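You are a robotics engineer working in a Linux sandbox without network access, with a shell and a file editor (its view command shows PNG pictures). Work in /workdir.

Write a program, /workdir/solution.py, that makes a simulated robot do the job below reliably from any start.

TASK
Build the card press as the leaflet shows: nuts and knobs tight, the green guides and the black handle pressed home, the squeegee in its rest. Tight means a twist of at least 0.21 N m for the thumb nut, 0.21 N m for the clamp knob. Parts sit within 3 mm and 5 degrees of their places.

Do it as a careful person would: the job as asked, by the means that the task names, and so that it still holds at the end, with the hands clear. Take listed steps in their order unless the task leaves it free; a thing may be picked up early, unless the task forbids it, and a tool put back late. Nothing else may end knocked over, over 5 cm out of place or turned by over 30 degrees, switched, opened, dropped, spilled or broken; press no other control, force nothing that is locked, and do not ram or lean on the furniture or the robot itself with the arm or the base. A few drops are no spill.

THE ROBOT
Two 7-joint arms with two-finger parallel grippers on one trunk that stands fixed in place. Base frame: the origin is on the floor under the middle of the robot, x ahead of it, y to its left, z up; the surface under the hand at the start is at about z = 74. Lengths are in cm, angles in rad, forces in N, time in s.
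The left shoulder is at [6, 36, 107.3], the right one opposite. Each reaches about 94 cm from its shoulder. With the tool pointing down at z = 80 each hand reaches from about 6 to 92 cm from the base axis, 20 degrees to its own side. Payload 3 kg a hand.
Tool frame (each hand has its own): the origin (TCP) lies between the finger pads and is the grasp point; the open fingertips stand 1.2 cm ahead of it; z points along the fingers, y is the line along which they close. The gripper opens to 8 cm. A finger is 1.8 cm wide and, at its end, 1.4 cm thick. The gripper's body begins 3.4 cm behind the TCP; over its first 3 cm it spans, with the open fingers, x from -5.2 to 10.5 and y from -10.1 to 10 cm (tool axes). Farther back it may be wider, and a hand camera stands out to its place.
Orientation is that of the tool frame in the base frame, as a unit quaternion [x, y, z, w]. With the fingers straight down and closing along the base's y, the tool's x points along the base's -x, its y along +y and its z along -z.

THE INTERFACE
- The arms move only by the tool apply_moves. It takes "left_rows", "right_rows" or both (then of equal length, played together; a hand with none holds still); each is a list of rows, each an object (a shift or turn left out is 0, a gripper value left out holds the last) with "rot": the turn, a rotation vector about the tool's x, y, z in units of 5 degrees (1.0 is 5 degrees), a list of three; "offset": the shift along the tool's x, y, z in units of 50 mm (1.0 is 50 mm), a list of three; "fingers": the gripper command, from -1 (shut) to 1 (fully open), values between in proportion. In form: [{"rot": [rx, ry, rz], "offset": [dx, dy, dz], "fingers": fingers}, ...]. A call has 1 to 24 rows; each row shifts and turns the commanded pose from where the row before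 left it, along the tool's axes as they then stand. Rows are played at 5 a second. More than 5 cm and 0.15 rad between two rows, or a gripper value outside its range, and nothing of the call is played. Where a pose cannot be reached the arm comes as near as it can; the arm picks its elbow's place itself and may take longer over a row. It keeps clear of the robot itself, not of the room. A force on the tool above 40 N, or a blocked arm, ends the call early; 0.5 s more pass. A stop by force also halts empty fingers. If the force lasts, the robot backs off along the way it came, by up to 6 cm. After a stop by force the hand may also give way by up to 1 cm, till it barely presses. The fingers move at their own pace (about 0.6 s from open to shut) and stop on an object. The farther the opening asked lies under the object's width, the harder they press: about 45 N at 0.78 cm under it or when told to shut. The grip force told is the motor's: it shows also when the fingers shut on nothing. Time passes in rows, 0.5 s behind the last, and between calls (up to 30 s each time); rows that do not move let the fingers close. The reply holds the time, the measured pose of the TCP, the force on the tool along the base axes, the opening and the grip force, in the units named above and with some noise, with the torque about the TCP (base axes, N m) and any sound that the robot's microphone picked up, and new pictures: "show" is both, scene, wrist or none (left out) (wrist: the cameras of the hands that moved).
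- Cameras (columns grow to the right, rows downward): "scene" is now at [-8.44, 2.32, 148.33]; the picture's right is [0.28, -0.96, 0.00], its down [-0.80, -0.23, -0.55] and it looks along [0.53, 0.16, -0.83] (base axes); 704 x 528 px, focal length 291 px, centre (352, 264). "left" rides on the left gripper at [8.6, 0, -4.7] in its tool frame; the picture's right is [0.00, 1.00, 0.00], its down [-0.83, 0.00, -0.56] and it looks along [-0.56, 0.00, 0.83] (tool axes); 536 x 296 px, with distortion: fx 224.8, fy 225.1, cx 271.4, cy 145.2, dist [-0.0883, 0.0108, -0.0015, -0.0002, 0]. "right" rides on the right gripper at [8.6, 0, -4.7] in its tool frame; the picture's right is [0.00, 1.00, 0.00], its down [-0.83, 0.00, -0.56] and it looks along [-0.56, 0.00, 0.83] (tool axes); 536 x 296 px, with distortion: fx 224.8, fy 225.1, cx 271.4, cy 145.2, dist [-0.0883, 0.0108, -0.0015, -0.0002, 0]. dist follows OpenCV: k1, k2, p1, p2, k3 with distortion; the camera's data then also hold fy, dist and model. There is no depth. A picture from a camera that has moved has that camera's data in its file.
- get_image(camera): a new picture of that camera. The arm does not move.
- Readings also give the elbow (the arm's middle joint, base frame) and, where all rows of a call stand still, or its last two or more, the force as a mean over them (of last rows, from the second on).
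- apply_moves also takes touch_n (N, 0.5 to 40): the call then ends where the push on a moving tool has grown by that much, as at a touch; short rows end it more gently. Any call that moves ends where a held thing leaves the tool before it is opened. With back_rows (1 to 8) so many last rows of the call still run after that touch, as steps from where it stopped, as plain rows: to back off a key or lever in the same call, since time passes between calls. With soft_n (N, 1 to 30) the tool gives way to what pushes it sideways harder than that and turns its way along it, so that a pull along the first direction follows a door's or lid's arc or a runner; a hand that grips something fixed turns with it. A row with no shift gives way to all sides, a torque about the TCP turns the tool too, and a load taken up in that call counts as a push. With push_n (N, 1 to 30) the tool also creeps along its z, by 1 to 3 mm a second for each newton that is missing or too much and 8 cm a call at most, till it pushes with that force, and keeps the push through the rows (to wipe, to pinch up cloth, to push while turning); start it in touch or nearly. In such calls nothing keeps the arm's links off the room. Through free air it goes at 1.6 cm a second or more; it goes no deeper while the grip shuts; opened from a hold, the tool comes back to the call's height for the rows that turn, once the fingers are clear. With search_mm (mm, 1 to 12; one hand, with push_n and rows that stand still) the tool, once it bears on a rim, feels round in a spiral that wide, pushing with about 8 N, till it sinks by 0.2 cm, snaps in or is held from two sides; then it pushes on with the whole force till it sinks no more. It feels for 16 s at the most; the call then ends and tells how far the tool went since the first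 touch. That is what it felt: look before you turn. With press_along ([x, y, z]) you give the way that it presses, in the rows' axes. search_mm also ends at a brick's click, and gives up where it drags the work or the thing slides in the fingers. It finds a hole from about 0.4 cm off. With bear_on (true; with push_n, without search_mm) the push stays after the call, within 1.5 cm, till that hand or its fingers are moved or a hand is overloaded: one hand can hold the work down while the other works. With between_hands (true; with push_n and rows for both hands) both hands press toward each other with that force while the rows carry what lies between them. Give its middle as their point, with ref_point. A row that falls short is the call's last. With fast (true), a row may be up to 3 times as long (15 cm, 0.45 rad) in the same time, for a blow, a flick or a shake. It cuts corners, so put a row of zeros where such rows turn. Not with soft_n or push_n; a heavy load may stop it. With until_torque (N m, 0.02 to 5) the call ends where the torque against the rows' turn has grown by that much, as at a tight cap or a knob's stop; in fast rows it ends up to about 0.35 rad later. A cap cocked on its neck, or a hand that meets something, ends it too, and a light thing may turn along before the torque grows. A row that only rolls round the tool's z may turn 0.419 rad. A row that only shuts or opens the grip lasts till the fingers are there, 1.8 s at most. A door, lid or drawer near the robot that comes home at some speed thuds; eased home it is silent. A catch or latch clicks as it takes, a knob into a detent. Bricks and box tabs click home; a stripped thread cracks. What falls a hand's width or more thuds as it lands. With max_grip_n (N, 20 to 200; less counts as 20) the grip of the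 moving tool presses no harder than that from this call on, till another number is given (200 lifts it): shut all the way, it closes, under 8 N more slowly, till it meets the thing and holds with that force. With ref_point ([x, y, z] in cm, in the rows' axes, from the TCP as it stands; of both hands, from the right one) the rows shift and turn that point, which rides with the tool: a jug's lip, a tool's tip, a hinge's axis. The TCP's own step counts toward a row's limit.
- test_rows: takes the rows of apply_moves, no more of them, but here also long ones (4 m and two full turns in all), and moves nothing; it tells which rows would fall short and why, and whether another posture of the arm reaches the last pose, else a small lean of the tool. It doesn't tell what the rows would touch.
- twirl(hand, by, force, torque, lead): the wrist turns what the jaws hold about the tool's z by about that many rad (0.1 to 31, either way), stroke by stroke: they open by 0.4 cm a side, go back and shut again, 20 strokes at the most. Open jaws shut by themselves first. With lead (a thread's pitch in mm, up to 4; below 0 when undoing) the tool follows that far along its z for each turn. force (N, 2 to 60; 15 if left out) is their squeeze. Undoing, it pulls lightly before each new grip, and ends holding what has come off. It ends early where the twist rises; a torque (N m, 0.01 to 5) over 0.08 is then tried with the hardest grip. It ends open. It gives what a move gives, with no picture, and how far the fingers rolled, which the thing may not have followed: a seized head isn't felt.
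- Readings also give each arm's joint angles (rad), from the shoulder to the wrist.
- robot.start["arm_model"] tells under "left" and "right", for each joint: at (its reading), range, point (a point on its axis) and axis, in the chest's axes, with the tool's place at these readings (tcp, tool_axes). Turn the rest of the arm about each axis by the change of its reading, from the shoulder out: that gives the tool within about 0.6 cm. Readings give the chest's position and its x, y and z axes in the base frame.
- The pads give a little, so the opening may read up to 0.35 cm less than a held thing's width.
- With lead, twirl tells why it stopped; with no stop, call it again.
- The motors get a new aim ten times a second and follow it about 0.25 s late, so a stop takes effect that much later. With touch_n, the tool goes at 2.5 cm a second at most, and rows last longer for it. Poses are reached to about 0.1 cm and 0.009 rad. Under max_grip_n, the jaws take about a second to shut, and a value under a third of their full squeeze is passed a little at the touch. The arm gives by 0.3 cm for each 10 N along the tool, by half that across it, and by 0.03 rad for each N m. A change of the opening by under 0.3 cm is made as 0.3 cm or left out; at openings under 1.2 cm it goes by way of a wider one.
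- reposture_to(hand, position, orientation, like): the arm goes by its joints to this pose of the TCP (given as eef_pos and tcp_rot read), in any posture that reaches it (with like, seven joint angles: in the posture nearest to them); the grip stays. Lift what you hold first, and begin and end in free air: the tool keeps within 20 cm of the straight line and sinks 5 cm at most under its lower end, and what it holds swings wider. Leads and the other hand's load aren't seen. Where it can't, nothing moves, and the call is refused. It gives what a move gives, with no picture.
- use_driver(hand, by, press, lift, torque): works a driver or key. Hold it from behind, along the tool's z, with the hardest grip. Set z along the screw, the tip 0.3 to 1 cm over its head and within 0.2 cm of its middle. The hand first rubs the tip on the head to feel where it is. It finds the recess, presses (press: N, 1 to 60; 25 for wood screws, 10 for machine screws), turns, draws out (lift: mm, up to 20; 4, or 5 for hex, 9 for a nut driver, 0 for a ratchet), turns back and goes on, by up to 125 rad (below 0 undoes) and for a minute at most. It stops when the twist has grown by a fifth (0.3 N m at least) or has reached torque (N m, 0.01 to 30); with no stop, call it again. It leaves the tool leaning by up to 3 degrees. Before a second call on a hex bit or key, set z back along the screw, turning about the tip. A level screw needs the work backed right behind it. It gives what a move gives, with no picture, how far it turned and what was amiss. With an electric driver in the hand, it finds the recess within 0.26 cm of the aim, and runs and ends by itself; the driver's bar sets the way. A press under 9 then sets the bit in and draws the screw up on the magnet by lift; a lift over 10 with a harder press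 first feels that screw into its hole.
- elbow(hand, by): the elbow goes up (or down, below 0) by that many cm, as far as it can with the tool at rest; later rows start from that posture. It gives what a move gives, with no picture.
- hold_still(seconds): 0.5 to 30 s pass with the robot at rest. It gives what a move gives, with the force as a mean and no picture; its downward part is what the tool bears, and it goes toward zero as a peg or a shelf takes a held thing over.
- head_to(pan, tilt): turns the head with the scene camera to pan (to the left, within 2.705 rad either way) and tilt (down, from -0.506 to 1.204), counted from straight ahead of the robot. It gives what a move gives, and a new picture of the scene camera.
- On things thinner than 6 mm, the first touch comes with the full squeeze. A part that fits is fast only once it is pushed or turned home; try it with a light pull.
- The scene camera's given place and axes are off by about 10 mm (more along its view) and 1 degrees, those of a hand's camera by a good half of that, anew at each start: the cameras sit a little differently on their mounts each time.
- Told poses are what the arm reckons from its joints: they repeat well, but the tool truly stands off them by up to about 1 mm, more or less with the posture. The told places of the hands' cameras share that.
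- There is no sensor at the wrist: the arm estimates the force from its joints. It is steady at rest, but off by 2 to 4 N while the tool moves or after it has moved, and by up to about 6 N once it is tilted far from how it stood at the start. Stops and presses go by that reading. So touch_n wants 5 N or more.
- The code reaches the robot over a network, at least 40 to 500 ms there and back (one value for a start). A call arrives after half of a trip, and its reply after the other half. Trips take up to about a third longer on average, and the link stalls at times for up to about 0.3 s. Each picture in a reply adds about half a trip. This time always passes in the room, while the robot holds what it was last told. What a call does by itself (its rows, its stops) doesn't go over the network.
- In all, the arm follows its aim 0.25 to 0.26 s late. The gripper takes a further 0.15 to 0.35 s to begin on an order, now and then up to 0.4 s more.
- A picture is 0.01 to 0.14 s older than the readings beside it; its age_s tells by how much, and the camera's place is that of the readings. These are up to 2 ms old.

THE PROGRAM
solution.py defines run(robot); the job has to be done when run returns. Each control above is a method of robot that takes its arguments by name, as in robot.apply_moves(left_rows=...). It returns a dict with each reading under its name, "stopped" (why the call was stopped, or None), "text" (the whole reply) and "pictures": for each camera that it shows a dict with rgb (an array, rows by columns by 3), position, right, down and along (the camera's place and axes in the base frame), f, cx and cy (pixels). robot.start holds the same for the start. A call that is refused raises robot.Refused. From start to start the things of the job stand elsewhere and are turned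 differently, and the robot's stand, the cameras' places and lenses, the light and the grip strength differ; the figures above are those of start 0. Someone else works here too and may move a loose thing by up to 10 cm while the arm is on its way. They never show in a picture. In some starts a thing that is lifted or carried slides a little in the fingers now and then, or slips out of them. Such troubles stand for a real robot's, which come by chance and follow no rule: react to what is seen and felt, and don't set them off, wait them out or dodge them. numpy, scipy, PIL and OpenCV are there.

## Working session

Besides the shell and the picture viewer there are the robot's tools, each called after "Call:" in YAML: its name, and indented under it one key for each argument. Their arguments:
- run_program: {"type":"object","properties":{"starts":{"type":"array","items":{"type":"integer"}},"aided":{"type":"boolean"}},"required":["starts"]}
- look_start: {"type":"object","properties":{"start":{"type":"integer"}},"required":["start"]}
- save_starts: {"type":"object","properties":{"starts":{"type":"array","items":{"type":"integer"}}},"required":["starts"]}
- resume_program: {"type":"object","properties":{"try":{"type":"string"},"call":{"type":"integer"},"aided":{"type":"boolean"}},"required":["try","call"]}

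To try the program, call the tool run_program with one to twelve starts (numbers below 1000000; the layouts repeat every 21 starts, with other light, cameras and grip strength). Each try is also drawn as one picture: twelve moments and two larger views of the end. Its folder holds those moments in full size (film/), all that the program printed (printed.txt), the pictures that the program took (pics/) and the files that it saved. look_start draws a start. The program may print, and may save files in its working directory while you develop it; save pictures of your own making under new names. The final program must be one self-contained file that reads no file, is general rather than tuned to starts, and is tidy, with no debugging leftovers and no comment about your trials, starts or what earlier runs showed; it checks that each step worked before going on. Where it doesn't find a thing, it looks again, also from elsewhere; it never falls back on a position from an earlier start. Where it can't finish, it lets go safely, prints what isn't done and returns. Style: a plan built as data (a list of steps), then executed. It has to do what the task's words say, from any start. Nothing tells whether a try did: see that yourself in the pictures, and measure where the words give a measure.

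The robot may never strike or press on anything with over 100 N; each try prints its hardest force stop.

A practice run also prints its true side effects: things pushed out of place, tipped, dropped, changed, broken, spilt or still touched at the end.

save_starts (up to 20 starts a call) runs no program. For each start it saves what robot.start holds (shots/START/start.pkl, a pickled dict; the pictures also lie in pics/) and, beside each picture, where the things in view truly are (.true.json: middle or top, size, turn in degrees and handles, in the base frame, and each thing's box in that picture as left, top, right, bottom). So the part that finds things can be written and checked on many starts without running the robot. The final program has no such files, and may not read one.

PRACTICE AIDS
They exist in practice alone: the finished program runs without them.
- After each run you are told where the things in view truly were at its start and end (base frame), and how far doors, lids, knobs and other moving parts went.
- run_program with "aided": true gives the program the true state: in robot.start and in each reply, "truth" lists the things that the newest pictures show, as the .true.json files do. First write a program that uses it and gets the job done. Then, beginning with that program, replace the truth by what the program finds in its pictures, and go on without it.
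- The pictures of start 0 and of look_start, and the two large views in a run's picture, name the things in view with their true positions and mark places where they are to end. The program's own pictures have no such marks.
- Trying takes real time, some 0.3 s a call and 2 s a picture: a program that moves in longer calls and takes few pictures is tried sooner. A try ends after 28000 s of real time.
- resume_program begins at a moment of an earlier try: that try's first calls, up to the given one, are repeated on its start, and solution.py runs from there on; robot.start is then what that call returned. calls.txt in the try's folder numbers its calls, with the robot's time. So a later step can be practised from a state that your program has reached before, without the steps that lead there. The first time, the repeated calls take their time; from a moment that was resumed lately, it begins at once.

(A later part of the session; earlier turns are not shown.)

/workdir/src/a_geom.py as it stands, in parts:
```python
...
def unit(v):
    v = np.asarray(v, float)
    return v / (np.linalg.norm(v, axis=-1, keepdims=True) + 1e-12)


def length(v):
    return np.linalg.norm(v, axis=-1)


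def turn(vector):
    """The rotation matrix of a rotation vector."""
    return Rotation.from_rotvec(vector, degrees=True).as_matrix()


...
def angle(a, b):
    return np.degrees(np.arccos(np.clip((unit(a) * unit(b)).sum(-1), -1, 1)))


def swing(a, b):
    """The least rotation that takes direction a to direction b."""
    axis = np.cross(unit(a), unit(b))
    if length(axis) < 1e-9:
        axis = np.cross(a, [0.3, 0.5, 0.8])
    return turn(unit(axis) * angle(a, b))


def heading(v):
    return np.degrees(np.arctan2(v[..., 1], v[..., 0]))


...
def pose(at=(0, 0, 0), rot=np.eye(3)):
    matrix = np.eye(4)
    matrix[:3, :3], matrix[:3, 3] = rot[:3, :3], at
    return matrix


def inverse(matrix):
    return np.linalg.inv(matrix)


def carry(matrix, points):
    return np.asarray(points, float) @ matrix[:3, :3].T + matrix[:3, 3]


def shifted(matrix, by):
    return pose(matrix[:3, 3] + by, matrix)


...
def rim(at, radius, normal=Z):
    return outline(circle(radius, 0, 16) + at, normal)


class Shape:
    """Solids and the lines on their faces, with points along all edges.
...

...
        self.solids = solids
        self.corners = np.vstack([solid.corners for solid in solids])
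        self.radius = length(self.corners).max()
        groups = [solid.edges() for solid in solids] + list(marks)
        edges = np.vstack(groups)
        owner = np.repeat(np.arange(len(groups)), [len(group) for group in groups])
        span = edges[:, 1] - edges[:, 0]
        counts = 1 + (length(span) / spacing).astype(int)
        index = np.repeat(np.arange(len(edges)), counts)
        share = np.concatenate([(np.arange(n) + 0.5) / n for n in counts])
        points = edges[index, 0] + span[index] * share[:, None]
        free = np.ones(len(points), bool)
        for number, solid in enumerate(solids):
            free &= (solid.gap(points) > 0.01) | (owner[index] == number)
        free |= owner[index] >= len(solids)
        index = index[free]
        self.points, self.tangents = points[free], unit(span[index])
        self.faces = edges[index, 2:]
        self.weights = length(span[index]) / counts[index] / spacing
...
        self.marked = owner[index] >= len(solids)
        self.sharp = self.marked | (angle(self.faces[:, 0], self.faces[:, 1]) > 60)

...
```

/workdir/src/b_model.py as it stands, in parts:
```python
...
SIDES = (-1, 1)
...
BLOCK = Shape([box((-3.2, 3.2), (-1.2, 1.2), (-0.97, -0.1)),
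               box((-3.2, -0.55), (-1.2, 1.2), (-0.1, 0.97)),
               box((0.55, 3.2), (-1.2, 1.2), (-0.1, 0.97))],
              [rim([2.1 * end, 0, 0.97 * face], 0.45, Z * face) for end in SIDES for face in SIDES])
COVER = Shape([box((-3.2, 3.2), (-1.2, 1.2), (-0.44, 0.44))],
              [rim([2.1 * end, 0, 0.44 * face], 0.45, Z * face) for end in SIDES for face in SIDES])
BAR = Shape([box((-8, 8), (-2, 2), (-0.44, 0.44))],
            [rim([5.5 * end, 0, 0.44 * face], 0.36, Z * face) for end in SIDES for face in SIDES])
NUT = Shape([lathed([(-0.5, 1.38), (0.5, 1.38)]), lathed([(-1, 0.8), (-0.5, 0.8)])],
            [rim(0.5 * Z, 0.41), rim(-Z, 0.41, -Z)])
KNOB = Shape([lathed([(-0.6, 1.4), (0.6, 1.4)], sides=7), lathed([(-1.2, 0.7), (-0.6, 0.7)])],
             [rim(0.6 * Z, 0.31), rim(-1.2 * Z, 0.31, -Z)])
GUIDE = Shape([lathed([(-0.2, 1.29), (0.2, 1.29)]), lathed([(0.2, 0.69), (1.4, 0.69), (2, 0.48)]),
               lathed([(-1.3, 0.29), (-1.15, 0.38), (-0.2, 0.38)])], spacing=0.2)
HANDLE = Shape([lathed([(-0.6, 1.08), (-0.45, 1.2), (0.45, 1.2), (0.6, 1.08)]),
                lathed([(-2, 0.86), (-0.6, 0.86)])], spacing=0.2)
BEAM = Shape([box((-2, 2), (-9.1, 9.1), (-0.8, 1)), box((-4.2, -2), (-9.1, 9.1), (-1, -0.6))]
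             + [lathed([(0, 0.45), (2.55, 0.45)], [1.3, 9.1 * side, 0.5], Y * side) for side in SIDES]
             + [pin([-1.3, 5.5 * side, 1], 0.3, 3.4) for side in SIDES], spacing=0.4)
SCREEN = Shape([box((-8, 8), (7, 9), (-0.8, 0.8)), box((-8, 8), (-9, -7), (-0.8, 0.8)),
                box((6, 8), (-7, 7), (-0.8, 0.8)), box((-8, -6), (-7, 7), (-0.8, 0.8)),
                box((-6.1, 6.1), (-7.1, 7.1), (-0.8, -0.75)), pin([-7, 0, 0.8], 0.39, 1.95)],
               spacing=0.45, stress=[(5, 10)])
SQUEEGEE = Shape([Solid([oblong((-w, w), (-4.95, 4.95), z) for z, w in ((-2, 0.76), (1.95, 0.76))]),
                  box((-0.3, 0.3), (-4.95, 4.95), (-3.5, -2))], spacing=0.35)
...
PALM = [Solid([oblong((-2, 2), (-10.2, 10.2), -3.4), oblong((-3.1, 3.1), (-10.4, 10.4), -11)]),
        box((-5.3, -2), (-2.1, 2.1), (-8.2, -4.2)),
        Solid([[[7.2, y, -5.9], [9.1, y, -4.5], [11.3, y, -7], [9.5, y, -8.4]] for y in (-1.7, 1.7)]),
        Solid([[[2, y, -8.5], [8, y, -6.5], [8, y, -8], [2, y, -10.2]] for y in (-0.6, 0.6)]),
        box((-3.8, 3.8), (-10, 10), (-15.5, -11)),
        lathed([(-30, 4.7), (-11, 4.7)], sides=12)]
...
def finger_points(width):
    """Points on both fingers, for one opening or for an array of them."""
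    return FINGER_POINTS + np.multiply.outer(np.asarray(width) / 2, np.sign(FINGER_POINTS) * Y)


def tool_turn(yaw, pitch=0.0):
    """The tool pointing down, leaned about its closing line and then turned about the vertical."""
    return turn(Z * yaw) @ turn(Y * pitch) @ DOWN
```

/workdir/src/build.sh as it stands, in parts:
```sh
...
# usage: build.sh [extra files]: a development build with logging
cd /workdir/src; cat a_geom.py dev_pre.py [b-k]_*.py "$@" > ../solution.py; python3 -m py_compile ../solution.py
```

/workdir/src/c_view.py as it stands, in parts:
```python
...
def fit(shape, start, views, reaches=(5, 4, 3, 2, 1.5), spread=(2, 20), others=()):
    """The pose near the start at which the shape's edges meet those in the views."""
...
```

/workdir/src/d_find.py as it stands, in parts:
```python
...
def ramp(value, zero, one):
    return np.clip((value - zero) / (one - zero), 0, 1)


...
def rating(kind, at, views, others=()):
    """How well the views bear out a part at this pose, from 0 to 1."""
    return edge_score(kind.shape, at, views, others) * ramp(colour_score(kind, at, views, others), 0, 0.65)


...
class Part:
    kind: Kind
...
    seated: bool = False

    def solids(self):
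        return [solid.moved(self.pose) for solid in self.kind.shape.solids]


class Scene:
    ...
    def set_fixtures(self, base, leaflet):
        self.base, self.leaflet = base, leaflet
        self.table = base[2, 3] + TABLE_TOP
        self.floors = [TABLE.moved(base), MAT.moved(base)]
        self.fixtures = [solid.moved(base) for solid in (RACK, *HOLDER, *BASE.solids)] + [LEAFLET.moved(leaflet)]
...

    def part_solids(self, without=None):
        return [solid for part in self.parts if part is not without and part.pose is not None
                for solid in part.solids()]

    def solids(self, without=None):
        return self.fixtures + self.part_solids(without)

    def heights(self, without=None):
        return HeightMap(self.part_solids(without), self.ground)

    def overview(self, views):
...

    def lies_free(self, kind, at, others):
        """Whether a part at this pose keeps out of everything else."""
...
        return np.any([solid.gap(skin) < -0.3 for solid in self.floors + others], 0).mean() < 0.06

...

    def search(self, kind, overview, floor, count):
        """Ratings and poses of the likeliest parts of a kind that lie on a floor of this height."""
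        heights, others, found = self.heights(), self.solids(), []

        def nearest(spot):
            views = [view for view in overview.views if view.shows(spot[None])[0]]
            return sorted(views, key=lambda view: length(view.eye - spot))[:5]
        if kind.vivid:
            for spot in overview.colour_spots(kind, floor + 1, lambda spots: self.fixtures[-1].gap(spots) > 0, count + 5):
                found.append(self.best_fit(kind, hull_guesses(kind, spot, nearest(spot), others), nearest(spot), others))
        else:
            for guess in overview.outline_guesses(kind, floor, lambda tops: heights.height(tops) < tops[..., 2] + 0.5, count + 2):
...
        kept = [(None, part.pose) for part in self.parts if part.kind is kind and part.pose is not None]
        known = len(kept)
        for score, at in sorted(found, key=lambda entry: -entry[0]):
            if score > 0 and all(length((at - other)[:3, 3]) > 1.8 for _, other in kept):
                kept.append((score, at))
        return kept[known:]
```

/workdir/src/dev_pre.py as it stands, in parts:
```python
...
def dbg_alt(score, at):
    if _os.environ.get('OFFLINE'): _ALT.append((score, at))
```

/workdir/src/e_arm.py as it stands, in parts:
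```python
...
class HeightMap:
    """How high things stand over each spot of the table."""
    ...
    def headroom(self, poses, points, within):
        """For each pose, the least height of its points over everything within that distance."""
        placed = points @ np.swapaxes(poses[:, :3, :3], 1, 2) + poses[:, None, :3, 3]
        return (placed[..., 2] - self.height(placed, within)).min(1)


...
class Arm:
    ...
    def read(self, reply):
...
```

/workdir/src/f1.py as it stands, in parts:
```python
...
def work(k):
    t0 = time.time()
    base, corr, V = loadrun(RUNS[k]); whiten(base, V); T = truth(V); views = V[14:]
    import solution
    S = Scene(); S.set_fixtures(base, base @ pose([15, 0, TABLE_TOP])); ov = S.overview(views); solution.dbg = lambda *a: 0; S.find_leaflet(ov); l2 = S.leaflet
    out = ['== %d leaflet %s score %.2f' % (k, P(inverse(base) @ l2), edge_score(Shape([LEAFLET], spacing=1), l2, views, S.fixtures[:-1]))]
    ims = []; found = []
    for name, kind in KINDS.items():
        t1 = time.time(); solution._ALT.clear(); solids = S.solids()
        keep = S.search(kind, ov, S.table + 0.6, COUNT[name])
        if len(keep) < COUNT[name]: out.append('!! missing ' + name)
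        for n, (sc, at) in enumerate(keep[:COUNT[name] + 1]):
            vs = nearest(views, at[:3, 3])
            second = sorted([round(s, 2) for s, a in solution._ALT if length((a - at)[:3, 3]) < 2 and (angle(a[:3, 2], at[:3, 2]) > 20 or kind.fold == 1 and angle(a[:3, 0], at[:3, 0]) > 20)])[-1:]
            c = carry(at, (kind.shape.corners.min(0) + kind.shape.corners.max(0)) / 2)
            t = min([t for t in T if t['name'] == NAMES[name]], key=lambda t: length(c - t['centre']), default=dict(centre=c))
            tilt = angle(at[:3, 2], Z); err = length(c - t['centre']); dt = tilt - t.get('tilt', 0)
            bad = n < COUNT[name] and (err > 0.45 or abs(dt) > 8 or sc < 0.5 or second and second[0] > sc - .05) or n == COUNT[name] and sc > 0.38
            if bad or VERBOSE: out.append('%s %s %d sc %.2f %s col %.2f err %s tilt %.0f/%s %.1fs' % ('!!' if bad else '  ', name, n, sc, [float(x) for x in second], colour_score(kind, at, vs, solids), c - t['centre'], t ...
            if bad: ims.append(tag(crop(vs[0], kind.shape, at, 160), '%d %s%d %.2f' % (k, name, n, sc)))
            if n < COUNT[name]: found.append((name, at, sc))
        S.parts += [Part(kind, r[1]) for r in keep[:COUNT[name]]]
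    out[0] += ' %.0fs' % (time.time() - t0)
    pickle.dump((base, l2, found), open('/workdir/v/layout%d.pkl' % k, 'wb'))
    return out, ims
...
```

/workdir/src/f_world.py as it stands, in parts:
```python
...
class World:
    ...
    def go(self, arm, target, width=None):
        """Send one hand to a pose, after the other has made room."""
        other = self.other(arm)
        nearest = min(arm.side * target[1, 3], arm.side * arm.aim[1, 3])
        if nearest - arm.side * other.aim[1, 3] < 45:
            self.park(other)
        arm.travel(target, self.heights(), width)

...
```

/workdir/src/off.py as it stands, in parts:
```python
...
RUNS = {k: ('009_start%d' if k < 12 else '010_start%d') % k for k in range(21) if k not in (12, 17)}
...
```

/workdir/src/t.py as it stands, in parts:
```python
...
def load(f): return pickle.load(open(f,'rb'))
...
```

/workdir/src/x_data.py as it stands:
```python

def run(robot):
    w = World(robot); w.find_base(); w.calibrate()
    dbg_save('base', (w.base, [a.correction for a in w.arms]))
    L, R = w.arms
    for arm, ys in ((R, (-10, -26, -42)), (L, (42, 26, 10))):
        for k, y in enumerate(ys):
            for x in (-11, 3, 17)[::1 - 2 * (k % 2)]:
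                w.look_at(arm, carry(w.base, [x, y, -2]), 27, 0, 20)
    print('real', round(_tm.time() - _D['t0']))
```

View /workdir/v/a.png

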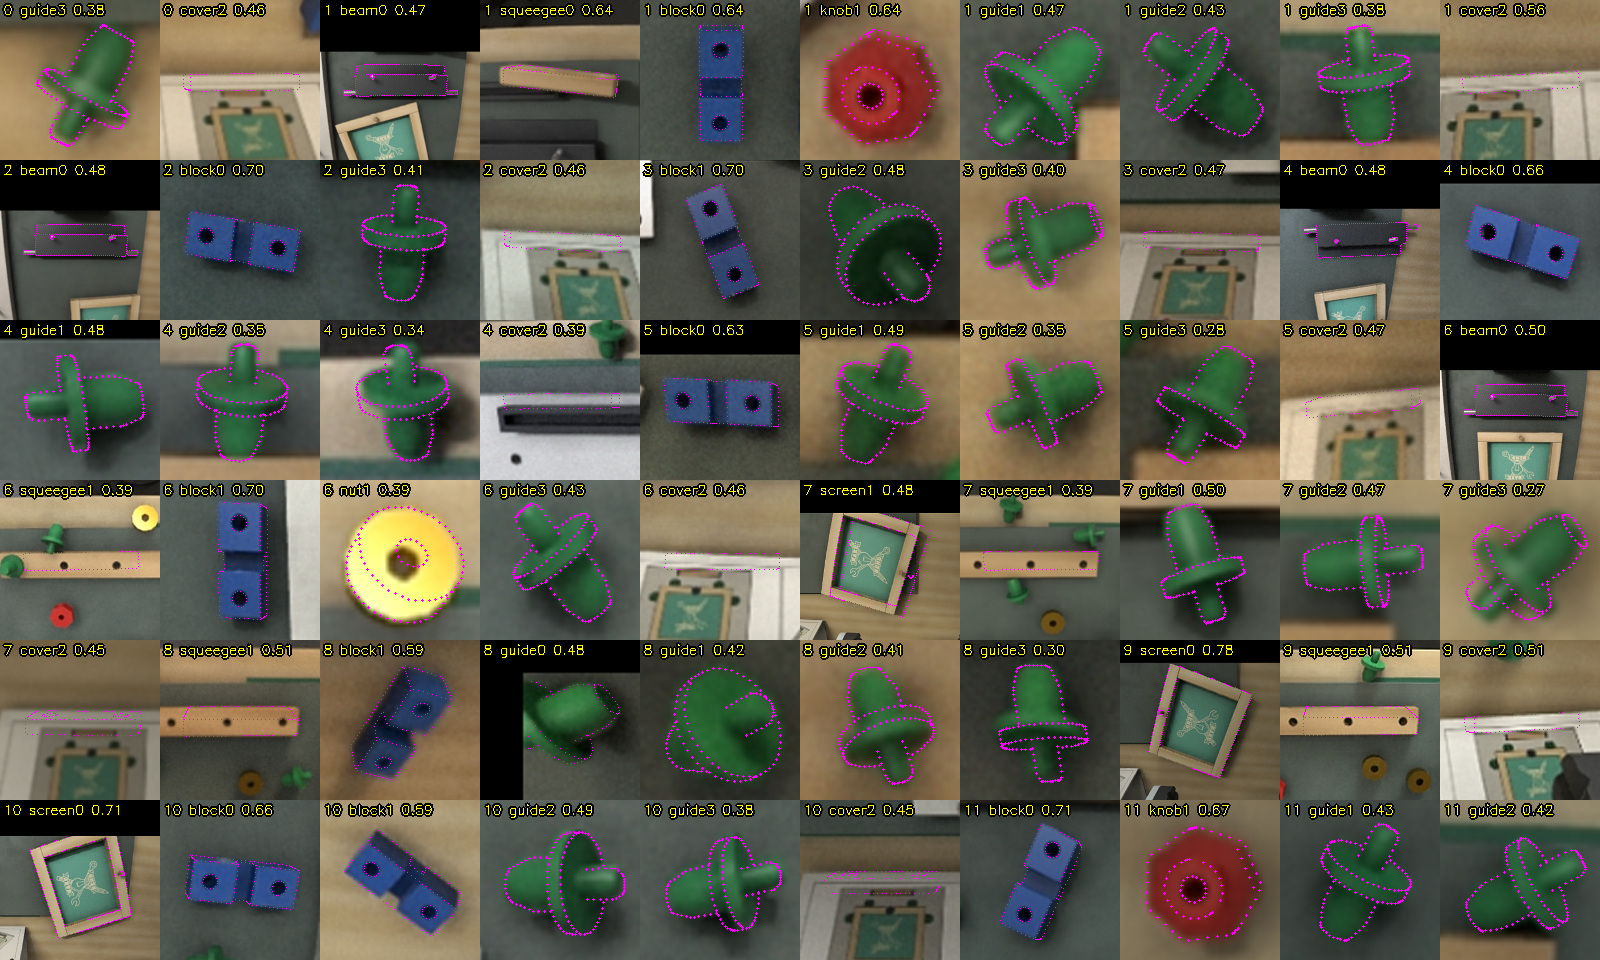

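```bash
cd /workdir/src; python3 - <<'EOF'
s=open('a_geom.py').read()
s=s.replace('''    stress gives more weight to small solids that tell which way round the shape lies."""

    def __init__(self, solids, marks=(), spacing=0.27, stress=()):''','''    stress(x, y, z) gives more weight to small details that tell which way round the shape lies."""

    def __init__(self, solids, marks=(), spacing=0.27, stress=lambda x, y, z: 0):''')
s=s.replace('''        for number, weight in stress:
            self.weights[owner[index] == number] *= weight
''','').replace("/ counts[index] / spacing\n","/ counts[index] / spacing * (1 + stress(*self.points.T))\n")
s=s.replace('''def shifted(matrix, by):
    return pose(matrix[:3, 3] + by, matrix)
''','''def shifted(poses, by):
    moved = np.array(poses)
    moved[..., :3, 3] += by
    return moved
''')
open('a_geom.py','w').write(s)
s=open('b_model.py').read()
s=s.replace("stress=[(5, 10)])","stress=lambda x, y, z: 12 * (z > 0.85))")
s=s.replace("[rim([2.1 * end, 0, 0.97 * face], 0.45, Z * face) for end in SIDES for face in SIDES])","[rim([2.1 * end, 0, 0.97 * face], 0.45, Z * face) for end in SIDES for face in SIDES],\n              stress=lambda x, y, z: 2 * (abs(x) < 0.6))")
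open('b_model.py','w').write(s)

s=open('d_find.py').read()
a=s.index("    def lies_free"); b=s.index("    def search")
s=s[:a]+'''    def plausibility(self, kind, at, others):
        """1 for a pose at which the part rests on something; less where it floats or sinks in."""
        skin = carry(at, kind.skin)
        near = [solid for solid in others if length(solid.centre - at[:3, 3]) < solid.radius + kind.shape.radius]
        gaps = [solid.gap(skin).min() for solid in self.floors + near]
        sunk = min(gaps[:2] if kind.vivid else gaps)
        return 0.5 + 0.5 * ramp(max(min(gaps), -sunk), 0.55, 0.2)

    def settled(self, kind, at):
        """The nearest pose in which the part would rest on level ground."""
        ups = kind.ups @ at[:3, :3].T
        at = pose(at[:3, 3], swing(ups[ups[:, 2].argmax()], Z) @ at[:3, :3])
        gap = self.ground.headroom(at[None], kind.skin, 0)[0]
        return shifted(at, -Z * gap * (abs(gap) < 0.8))

    def best_fit(self, kind, guesses, views, others, reaches=(4, 3, 2, 1.5)):
        """The rating and the pose that fit best, from the guesses and what looks like the best of them."""
        def tried(guess):
            at = fit(kind.shape, guess, views, reaches, others=others)
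            score = rating(kind, at, views, others) * self.plausibility(kind, at, others)
            dbg_alt(score, at)
            return score, at
        fits = [tried(guess) for guess in guesses]
        if not fits:
            return 0, None
        first = max(fits, key=lambda entry: entry[0])[1]
        fits += [tried(first @ twin) for twin in kind.twins]
        fits.append(tried(self.settled(kind, max(fits, key=lambda entry: entry[0])[1])))
        return max(fits, key=lambda entry: entry[0])

'''+s[b:]
s=s.replace('''                both = [guess, guess @ pose(rot=turn(Z * 180))][:1 + (kind.fold == 1)]
                found.append(self.best_fit(kind, both, nearest(guess[:3, 3]), others))
''','''                score, at = self.best_fit(kind, [guess], nearest(guess[:3, 3]), others)
                found.append((score * (1 if abs(at[2, 2]) > 0.7 else 0.8), at))
''')
s=s.replace("> 1.8 for _, other in kept","> max(1.8, kind.shape.radius / 2) for _, other in kept")
s=s.replace('''        return HeightMap(self.part_solids(without), self.ground)
''','''        state = [part.pose.tobytes() for part in self.parts if part is not without and part.pose is not None]
        if state != self.mapped[0]:
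            self.mapped = state, HeightMap(self.part_solids(without), self.ground)
        return self.mapped[1]
''').replace('''        self.ground = HeightMap(self.floors + self.fixtures)
''','''        self.ground = HeightMap(self.floors + self.fixtures)
        self.mapped = [], self.ground
''').replace('''    pose: np.ndarray = None
    seated''','''    pose: np.ndarray = None
    last_seen: np.ndarray = None
    seated''')
open('d_find.py','w').write(s)
EOF
cat > b_model2.py <<'EOF'


# ---------------------------------------------------------------- the parts

ANY_PITCH, SOME_PITCH = range(-180, 180, 10), range(-50, 51, 10)


@dataclass
class Hold:
    """A family of grasps: at these points of a part, closing along these lines, with the point so far
    ahead of the TCP, and with the tool pitched about the closing line."""
    points: list
    lines: list
    width: float
    depths: tuple
    pitches: range
    cost: float = 0


@dataclass(eq=False)
class Kind:
    """A sort of part. painted: the solids that have its colour; fold: how many turns about z look alike;
    lies: its directions that may point up when it lies loose; twins: turns after which it looks nearly
    the same; axial: it is put in with the first of its holds, along its axis; slack: how far off its
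    lie it may be let go."""
    name: str
    shape: Shape
    colour: str
    painted: list
    fold: int
    lies: list
    holds: list
    twins: list = ()
    two_sided: bool = False
    axial: bool = False
    slack: float = 0

    def __post_init__(self):
        shape = self.shape
        self.vivid = self.colour in ("blue", "red", "yellow", "green")
        self.painted = [shape.solids[k] for k in self.painted]
        self.painted_corners = np.vstack([solid.corners for solid in self.painted])
        self.paint = np.vstack([0.2 * solid.centre + 0.8 * solid.skin(shape.radius / 6) for solid in self.painted])
        self.skin = np.vstack([solid.skin(max(0.4, shape.radius / 12)) for solid in shape.solids])
        self.twins = [pose(rot=turn(twin)) for twin in self.twins]
        self.symmetries = np.array([pose(rot=turn(Z * spin * 360 / self.fold) @ turn(X * 180 * flip))
                                    for spin in range(self.fold) for flip in range(1 + self.two_sided)])
        self.rests = [self.resting(up) for up in self.lies]
        self.ups = np.vstack([self.symmetries[:, :3, :3] @ up for up in self.lies])
        spiral = np.arange(300) + 0.5
        leans = turn(np.outer(137.5 * spiral, Z)) @ turn(np.outer(np.degrees(np.arccos(1 - spiral / 150)), Y))
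        self.turns = (leans[:, None] @ turn(np.outer(np.arange(0, 360 / self.fold - 7, 15), Z))).reshape(-1, 3, 3)
        self.grasps, self.widths, self.costs, self.fitting = map(np.array, zip(*self.list_grasps()))

    def resting(self, up):
        """The part on a floor at height zero, with this direction of it up."""
        return pose(-Z * (self.shape.corners @ unit(up)).min(), swing(up, Z))

    def list_grasps(self):
        """For each grasp: the tool in the part's frame, its width and cost, and if it can put the part in."""
        for hold in self.holds:
            fingers = finger_points(hold.width + 0.1)
            for point, line, depth, pitch in itertools.product(hold.points, hold.lines, hold.depths, hold.pitches):
                rot = (swing(Y, line) if line[2] else turn(Z * (heading(line) - 90))) @ tool_turn(0, pitch)
                tool = pose(point - depth * rot[:, 2], rot)
                skin, tips = carry(inverse(tool), self.skin), carry(tool, fingers)
                if (self.shape.radius < 3 or all(solid.gap(skin).min() > 0.3 for solid in PALM[:3])) \
                        and all(solid.gap(tips).min() > 0.02 for solid in self.shape.solids):
                    yield (tool, hold.width, hold.cost + 3 * abs(depth - hold.depths[0]),
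                           not self.axial or hold is self.holds[0])

    def tools(self, at):
        """The tool poses of all grasps of the part at this pose, by grasp and by symmetry."""
        if self.fold > 12 and abs(at[2, 2]) < 0.999:
            at = at @ pose(rot=turn(Z * heading(at[2, :3])))
        return at @ self.symmetries @ self.grasps[:, None]


def leaning(degrees):
    return turn(Y * degrees) @ Z


MIDDLE = [(0, 0, 0)]
KINDS = {kind.name: kind for kind in (
    Kind("screen", SCREEN, "teal", [4], 1, [Z],
         [Hold([(x, y, 0) for x in (-1, 1) for y in (-8, 8)], [Y, -Y], 2, (0.65, 0.95), SOME_PITCH),
          Hold([(7, 0, 0), (-7, -2.5, 0), (-7, 2.5, 0)], [X, -X], 2, (0.65, 0.95), SOME_PITCH, 1)],
         twins=[180 * Z]),
    Kind("beam", BEAM, "black", [0, 1], 1, [Z],
         [Hold([(0, 0, 0.3)], [X, -X], 4, (0.55, 0.85), SOME_PITCH)], twins=[180 * Z]),
    Kind("bar", BAR, "pale", [0], 2, [Z],
         [Hold(MIDDLE, [Y], 4, (0.9, 1.1), SOME_PITCH),
          Hold([(-3, 0, 0), (3, 0, 0)], [Y], 4, (0.9, 1.1), SOME_PITCH, 4)], two_sided=True),
    Kind("squeegee", SQUEEGEE, "wood", [0], 2, [Z, X],
         [Hold([(0, 0, 1)], [X], 1.52, (0.3,), SOME_PITCH),
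          Hold([(0, -3, 1), (0, 3, 1)], [X], 1.52, (0.3,), SOME_PITCH, 2)]),
    Kind("block", BLOCK, "blue", [0, 1, 2], 2, [Z, Y, -Z],
         [Hold(MIDDLE, [Y], 2.4, (0.5, 0.85), ANY_PITCH), Hold(MIDDLE, [X], 6.4, (0.5, 0.85), ANY_PITCH, 1),
          Hold([(-1.9, 0, 0), (1.9, 0, 0)], [Y, Z, -Z], 2.4, (0.85,), range(-180, 180, 15), 3)],
         twins=[180 * X, 90 * X, -90 * X], slack=14),
    Kind("nut", NUT, "yellow", [0, 1], 24, [Z, X, -Z],
         [Hold(MIDDLE, [Y], 2.76, (0.55, 0.8), [0]),
          Hold([(0, 0, 0), (0, 0, -0.45)], [Y], 2.76, (0.5, 0.85), ANY_PITCH, 1)],
         twins=[180 * X], axial=True, slack=14),
    Kind("knob", KNOB, "red", [0, 1], 7, [Z, X, -Z],
         [Hold([(0.07, 0, 0)], [X, -X], 2.66, (0.45, 0.8), [0]),
          Hold([(0.07, 0, 0), (0.07, 0, -0.4)], [X, -X], 2.66, (0.5, 0.85), ANY_PITCH, 1),
          Hold([(-0.2, 0, 0), (-0.2, 0, -0.4)], [Y, -Y], 2.73, (0.5, 0.85), ANY_PITCH, 1.5)],
         twins=[180 * X], axial=True, slack=14),
    Kind("guide", GUIDE, "green", [0, 1, 2], 24, [leaning(48), leaning(114)],
         [Hold([(0, 0, 1.2)], [Y], 1.38, (0.35,), [0]), Hold(MIDDLE, [Y], 2.58, (0.5, 0.75), ANY_PITCH, 1)],
         axial=True),
    Kind("cover", COVER, "pale", [0], 2, [Z, Y],
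         [Hold(MIDDLE, [Y], 2.4, (0.9, 1.1), SOME_PITCH), Hold(MIDDLE, [X], 6.4, (0.9, 1.1, 1.4), ANY_PITCH, 1),
          Hold([(-2, 0, 0), (2, 0, 0)], [Y], 2.4, (0.9, 1.1), SOME_PITCH, 3)], two_sided=True, slack=40),
    Kind("handle", HANDLE, "black", [0, 1], 24, [Z, leaning(78), -Z],
         [Hold(MIDDLE, [Y], 2.4, (0.3,), [0]), Hold(MIDDLE, [Y], 2.4, (0.4, 0.8), ANY_PITCH, 1)],
         axial=True, slack=10))}
EOF
./build.sh x_data.py; export OMP_NUM_THREADS=1 OPENBLAS_NUM_THREADS=1; time python3 -c "
from off import *
for k in KINDS.values(): print(k.name,len(k.grasps),len(k.skin),len(k.paint),end='; ')
"; sed -i 's/sc < 0.5 or/sc < 0.4 or/' f1.py; python3 f1.py | grep -v leaflet | cut -c1-100
```

```text
screen 176 1002 190; beam 15 521 152; bar 54 562 73; squeegee 27 820 150; block 258 878 448; nut 146 260 652; knob 580 274 564; guide 73 311 374; cover 174 404 234; handle 73 308 324; !! squeegee 0 sc 0.49 [] col 0.99 err [ 0.1   0.07 -0.56] tilt 1/0 2.0s
!! guide 3 sc 0.38 [0.19] col 0.94 err [ 0.08 -0.02  0.05] tilt 96/96 0.8s
!! guide 2 sc 0.39 [0.19] col 0.95 err [ 0.06 -0.04 -0.06] tilt 104/100 0.8s
!! guide 3 sc 0.33 [0.17] col 0.88 err [-0.07 -0.03  0.13] tilt 119/114 0.8s
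!! guide 3 sc 0.29 [0.2] col 0.95 err [ 0.05  0.1  -0.23] tilt 122/114 0.8s
!! guide 3 sc 0.21 [0.13] col 0.70 err [ 0.02  0.01 -0.02] tilt 99/114 0.8s
!! handle 0 sc 0.34 [0.36] col 0.82 err [0. 0. 0.] tilt 168/None 1.0s
!! screen 0 sc 0.27 [0.12] col 0.73 err [ 0.97  1.36 -0.05] tilt 2/0 2.8s
!! bar 1 sc 0.42 [] col 0.65 err [ 0.01 -6.    0.08] tilt 2/0 1.3s
!! block 0 sc 0.56 [0.51] col 0.94 err [ 0.02 -0.05 -0.06] tilt 2/0 0.8s
!! bar 1 sc 0.44 [] col 0.72 err [0.01 5.03 0.05] tilt 1/0 1.2s
!! handle 0 sc 0.41 [0.39] col 0.85 err [0. 0. 0.] tilt 167/None 1.0s
real	0m0.915s
user	0m0.736s
sys	0m0.055s
```

View /workdir/v/a.png

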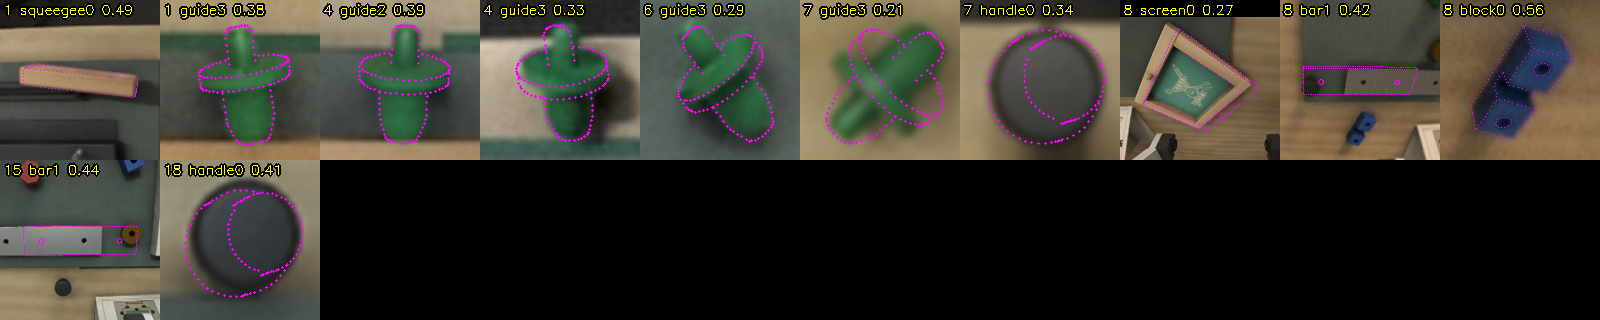

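```bash
cd /workdir/src; python3 -c "
from off import *
for k in RUNS:
    base,l,found=pickle.load(open('/workdir/v/layout%d.pkl'%k,'rb'))
    print(k,*['%s %s t%.0f %.2f |'%(n[:3],(inverse(base)@a)[:3,3],angle(a[:3,2],Z),s) for n,a,s in found if n in('handle','squeegee')], *['%s z%.2f %.2f |'%(n[:3],a[2,3],s) for n,a,s in found if n in('beam','screen')])
"
```

```text
0 squ [-13.5   28.97   1.63] t1 0.77 | han [ -8.85 -49.69  -0.93] t1 0.80 | scr z75.63 0.80 | bea z75.79 0.66 |
1 squ [-15.11  35.74   0.88] t1 0.49 | han [ 21.59 -23.74  -0.85] t1 0.63 | scr z75.60 0.58 | bea z75.70 0.46 |
2 squ [-13.6   28.94   1.64] t2 0.65 | han [ -9.87 -31.49  -0.02] t1 0.54 | scr z75.62 0.75 | bea z75.70 0.42 |
3 squ [-13.34  29.     1.61] t1 0.69 | han [ -5.02 -26.61   0.04] t0 0.68 | scr z75.60 0.70 | bea z75.80 0.50 |
4 squ [-13.68  28.83   1.63] t1 0.65 | han [-17.33 -34.85  -0.09] t2 0.42 | scr z75.57 0.68 | bea z75.76 0.48 |
5 squ [-15.52  28.47   1.45] t0 0.76 | han [  5.06 -34.06   0.04] t1 0.60 | scr z75.61 0.76 | bea z75.78 0.61 |
6 squ [-13.58  28.92   1.63] t1 0.71 | han [ -5.54 -52.38  -0.91] t1 0.79 | scr z75.65 0.75 | bea z75.73 0.50 |
7 squ [-13.36  29.06   1.66] t2 0.67 | han [-18.64 -42.27  -1.97] t168 0.34 | scr z75.71 0.76 | bea z75.93 0.59 |
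8 squ [-16.37  26.47   1.42] t1 0.72 | han [ 12.8  -42.03   0.01] t1 0.61 | scr z75.68 0.27 | bea z75.83 0.53 |
9 squ [-13.49  28.96   1.64] t2 0.73 | han [ -1.46 -49.97  -0.85] t1 0.83 | scr z75.57 0.76 | bea z75.75 0.57 |
10 squ [-13.28  29.02   1.63] t1 0.56 | han [  0.51 -48.44  -0.96] t1 0.76 | scr z75.65 0.69 | bea z75.82 0.51 |
11 squ [-13.55  28.95   1.64] t1 0.79 | han [ -2.84 -42.81  -0.06] t0 0.68 | scr z75.68 0.81 | bea z75.80 0.65 |
13 squ [-18.56  20.47   0.62] t6 0.45 | han [-10.21 -48.71  -0.85] t0 0.81 | scr z75.58 0.78 | bea z75.75 0.55 |
14 squ [-13.47  28.96   1.64] t1 0.79 | han [-10.11 -37.37  -0.01] t4 0.64 | scr z75.69 0.79 | bea z75.84 0.58 |
15 squ [-18.98  22.97   0.52] t1 0.73 | han [ 19.44 -26.46  -0.92] t0 0.80 | scr z75.75 0.76 | bea z75.94 0.55 |
16 squ [-13.5   28.96   1.61] t1 0.78 | han [ -9.34 -32.52  -0.02] t0 0.59 | scr z75.60 0.78 | bea z75.71 0.46 |
18 squ [-13.51  28.97   1.62] t1 0.76 | han [-17.69 -39.13  -1.91] t167 0.41 | scr z75.66 0.66 | bea z75.74 0.58 |
19 squ [-13.47  28.99   1.63] t1 0.75 | han [ -4.89 -48.26  -0.91] t1 0.81 | scr z75.64 0.80 | bea z75.78 0.61 |
20 squ [-13.43  29.01   1.61] t1 0.71 | han [-14.62 -42.15   0.02] t0 0.72 | scr z75.65 0.71 | bea z75.84 0.51 |
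```

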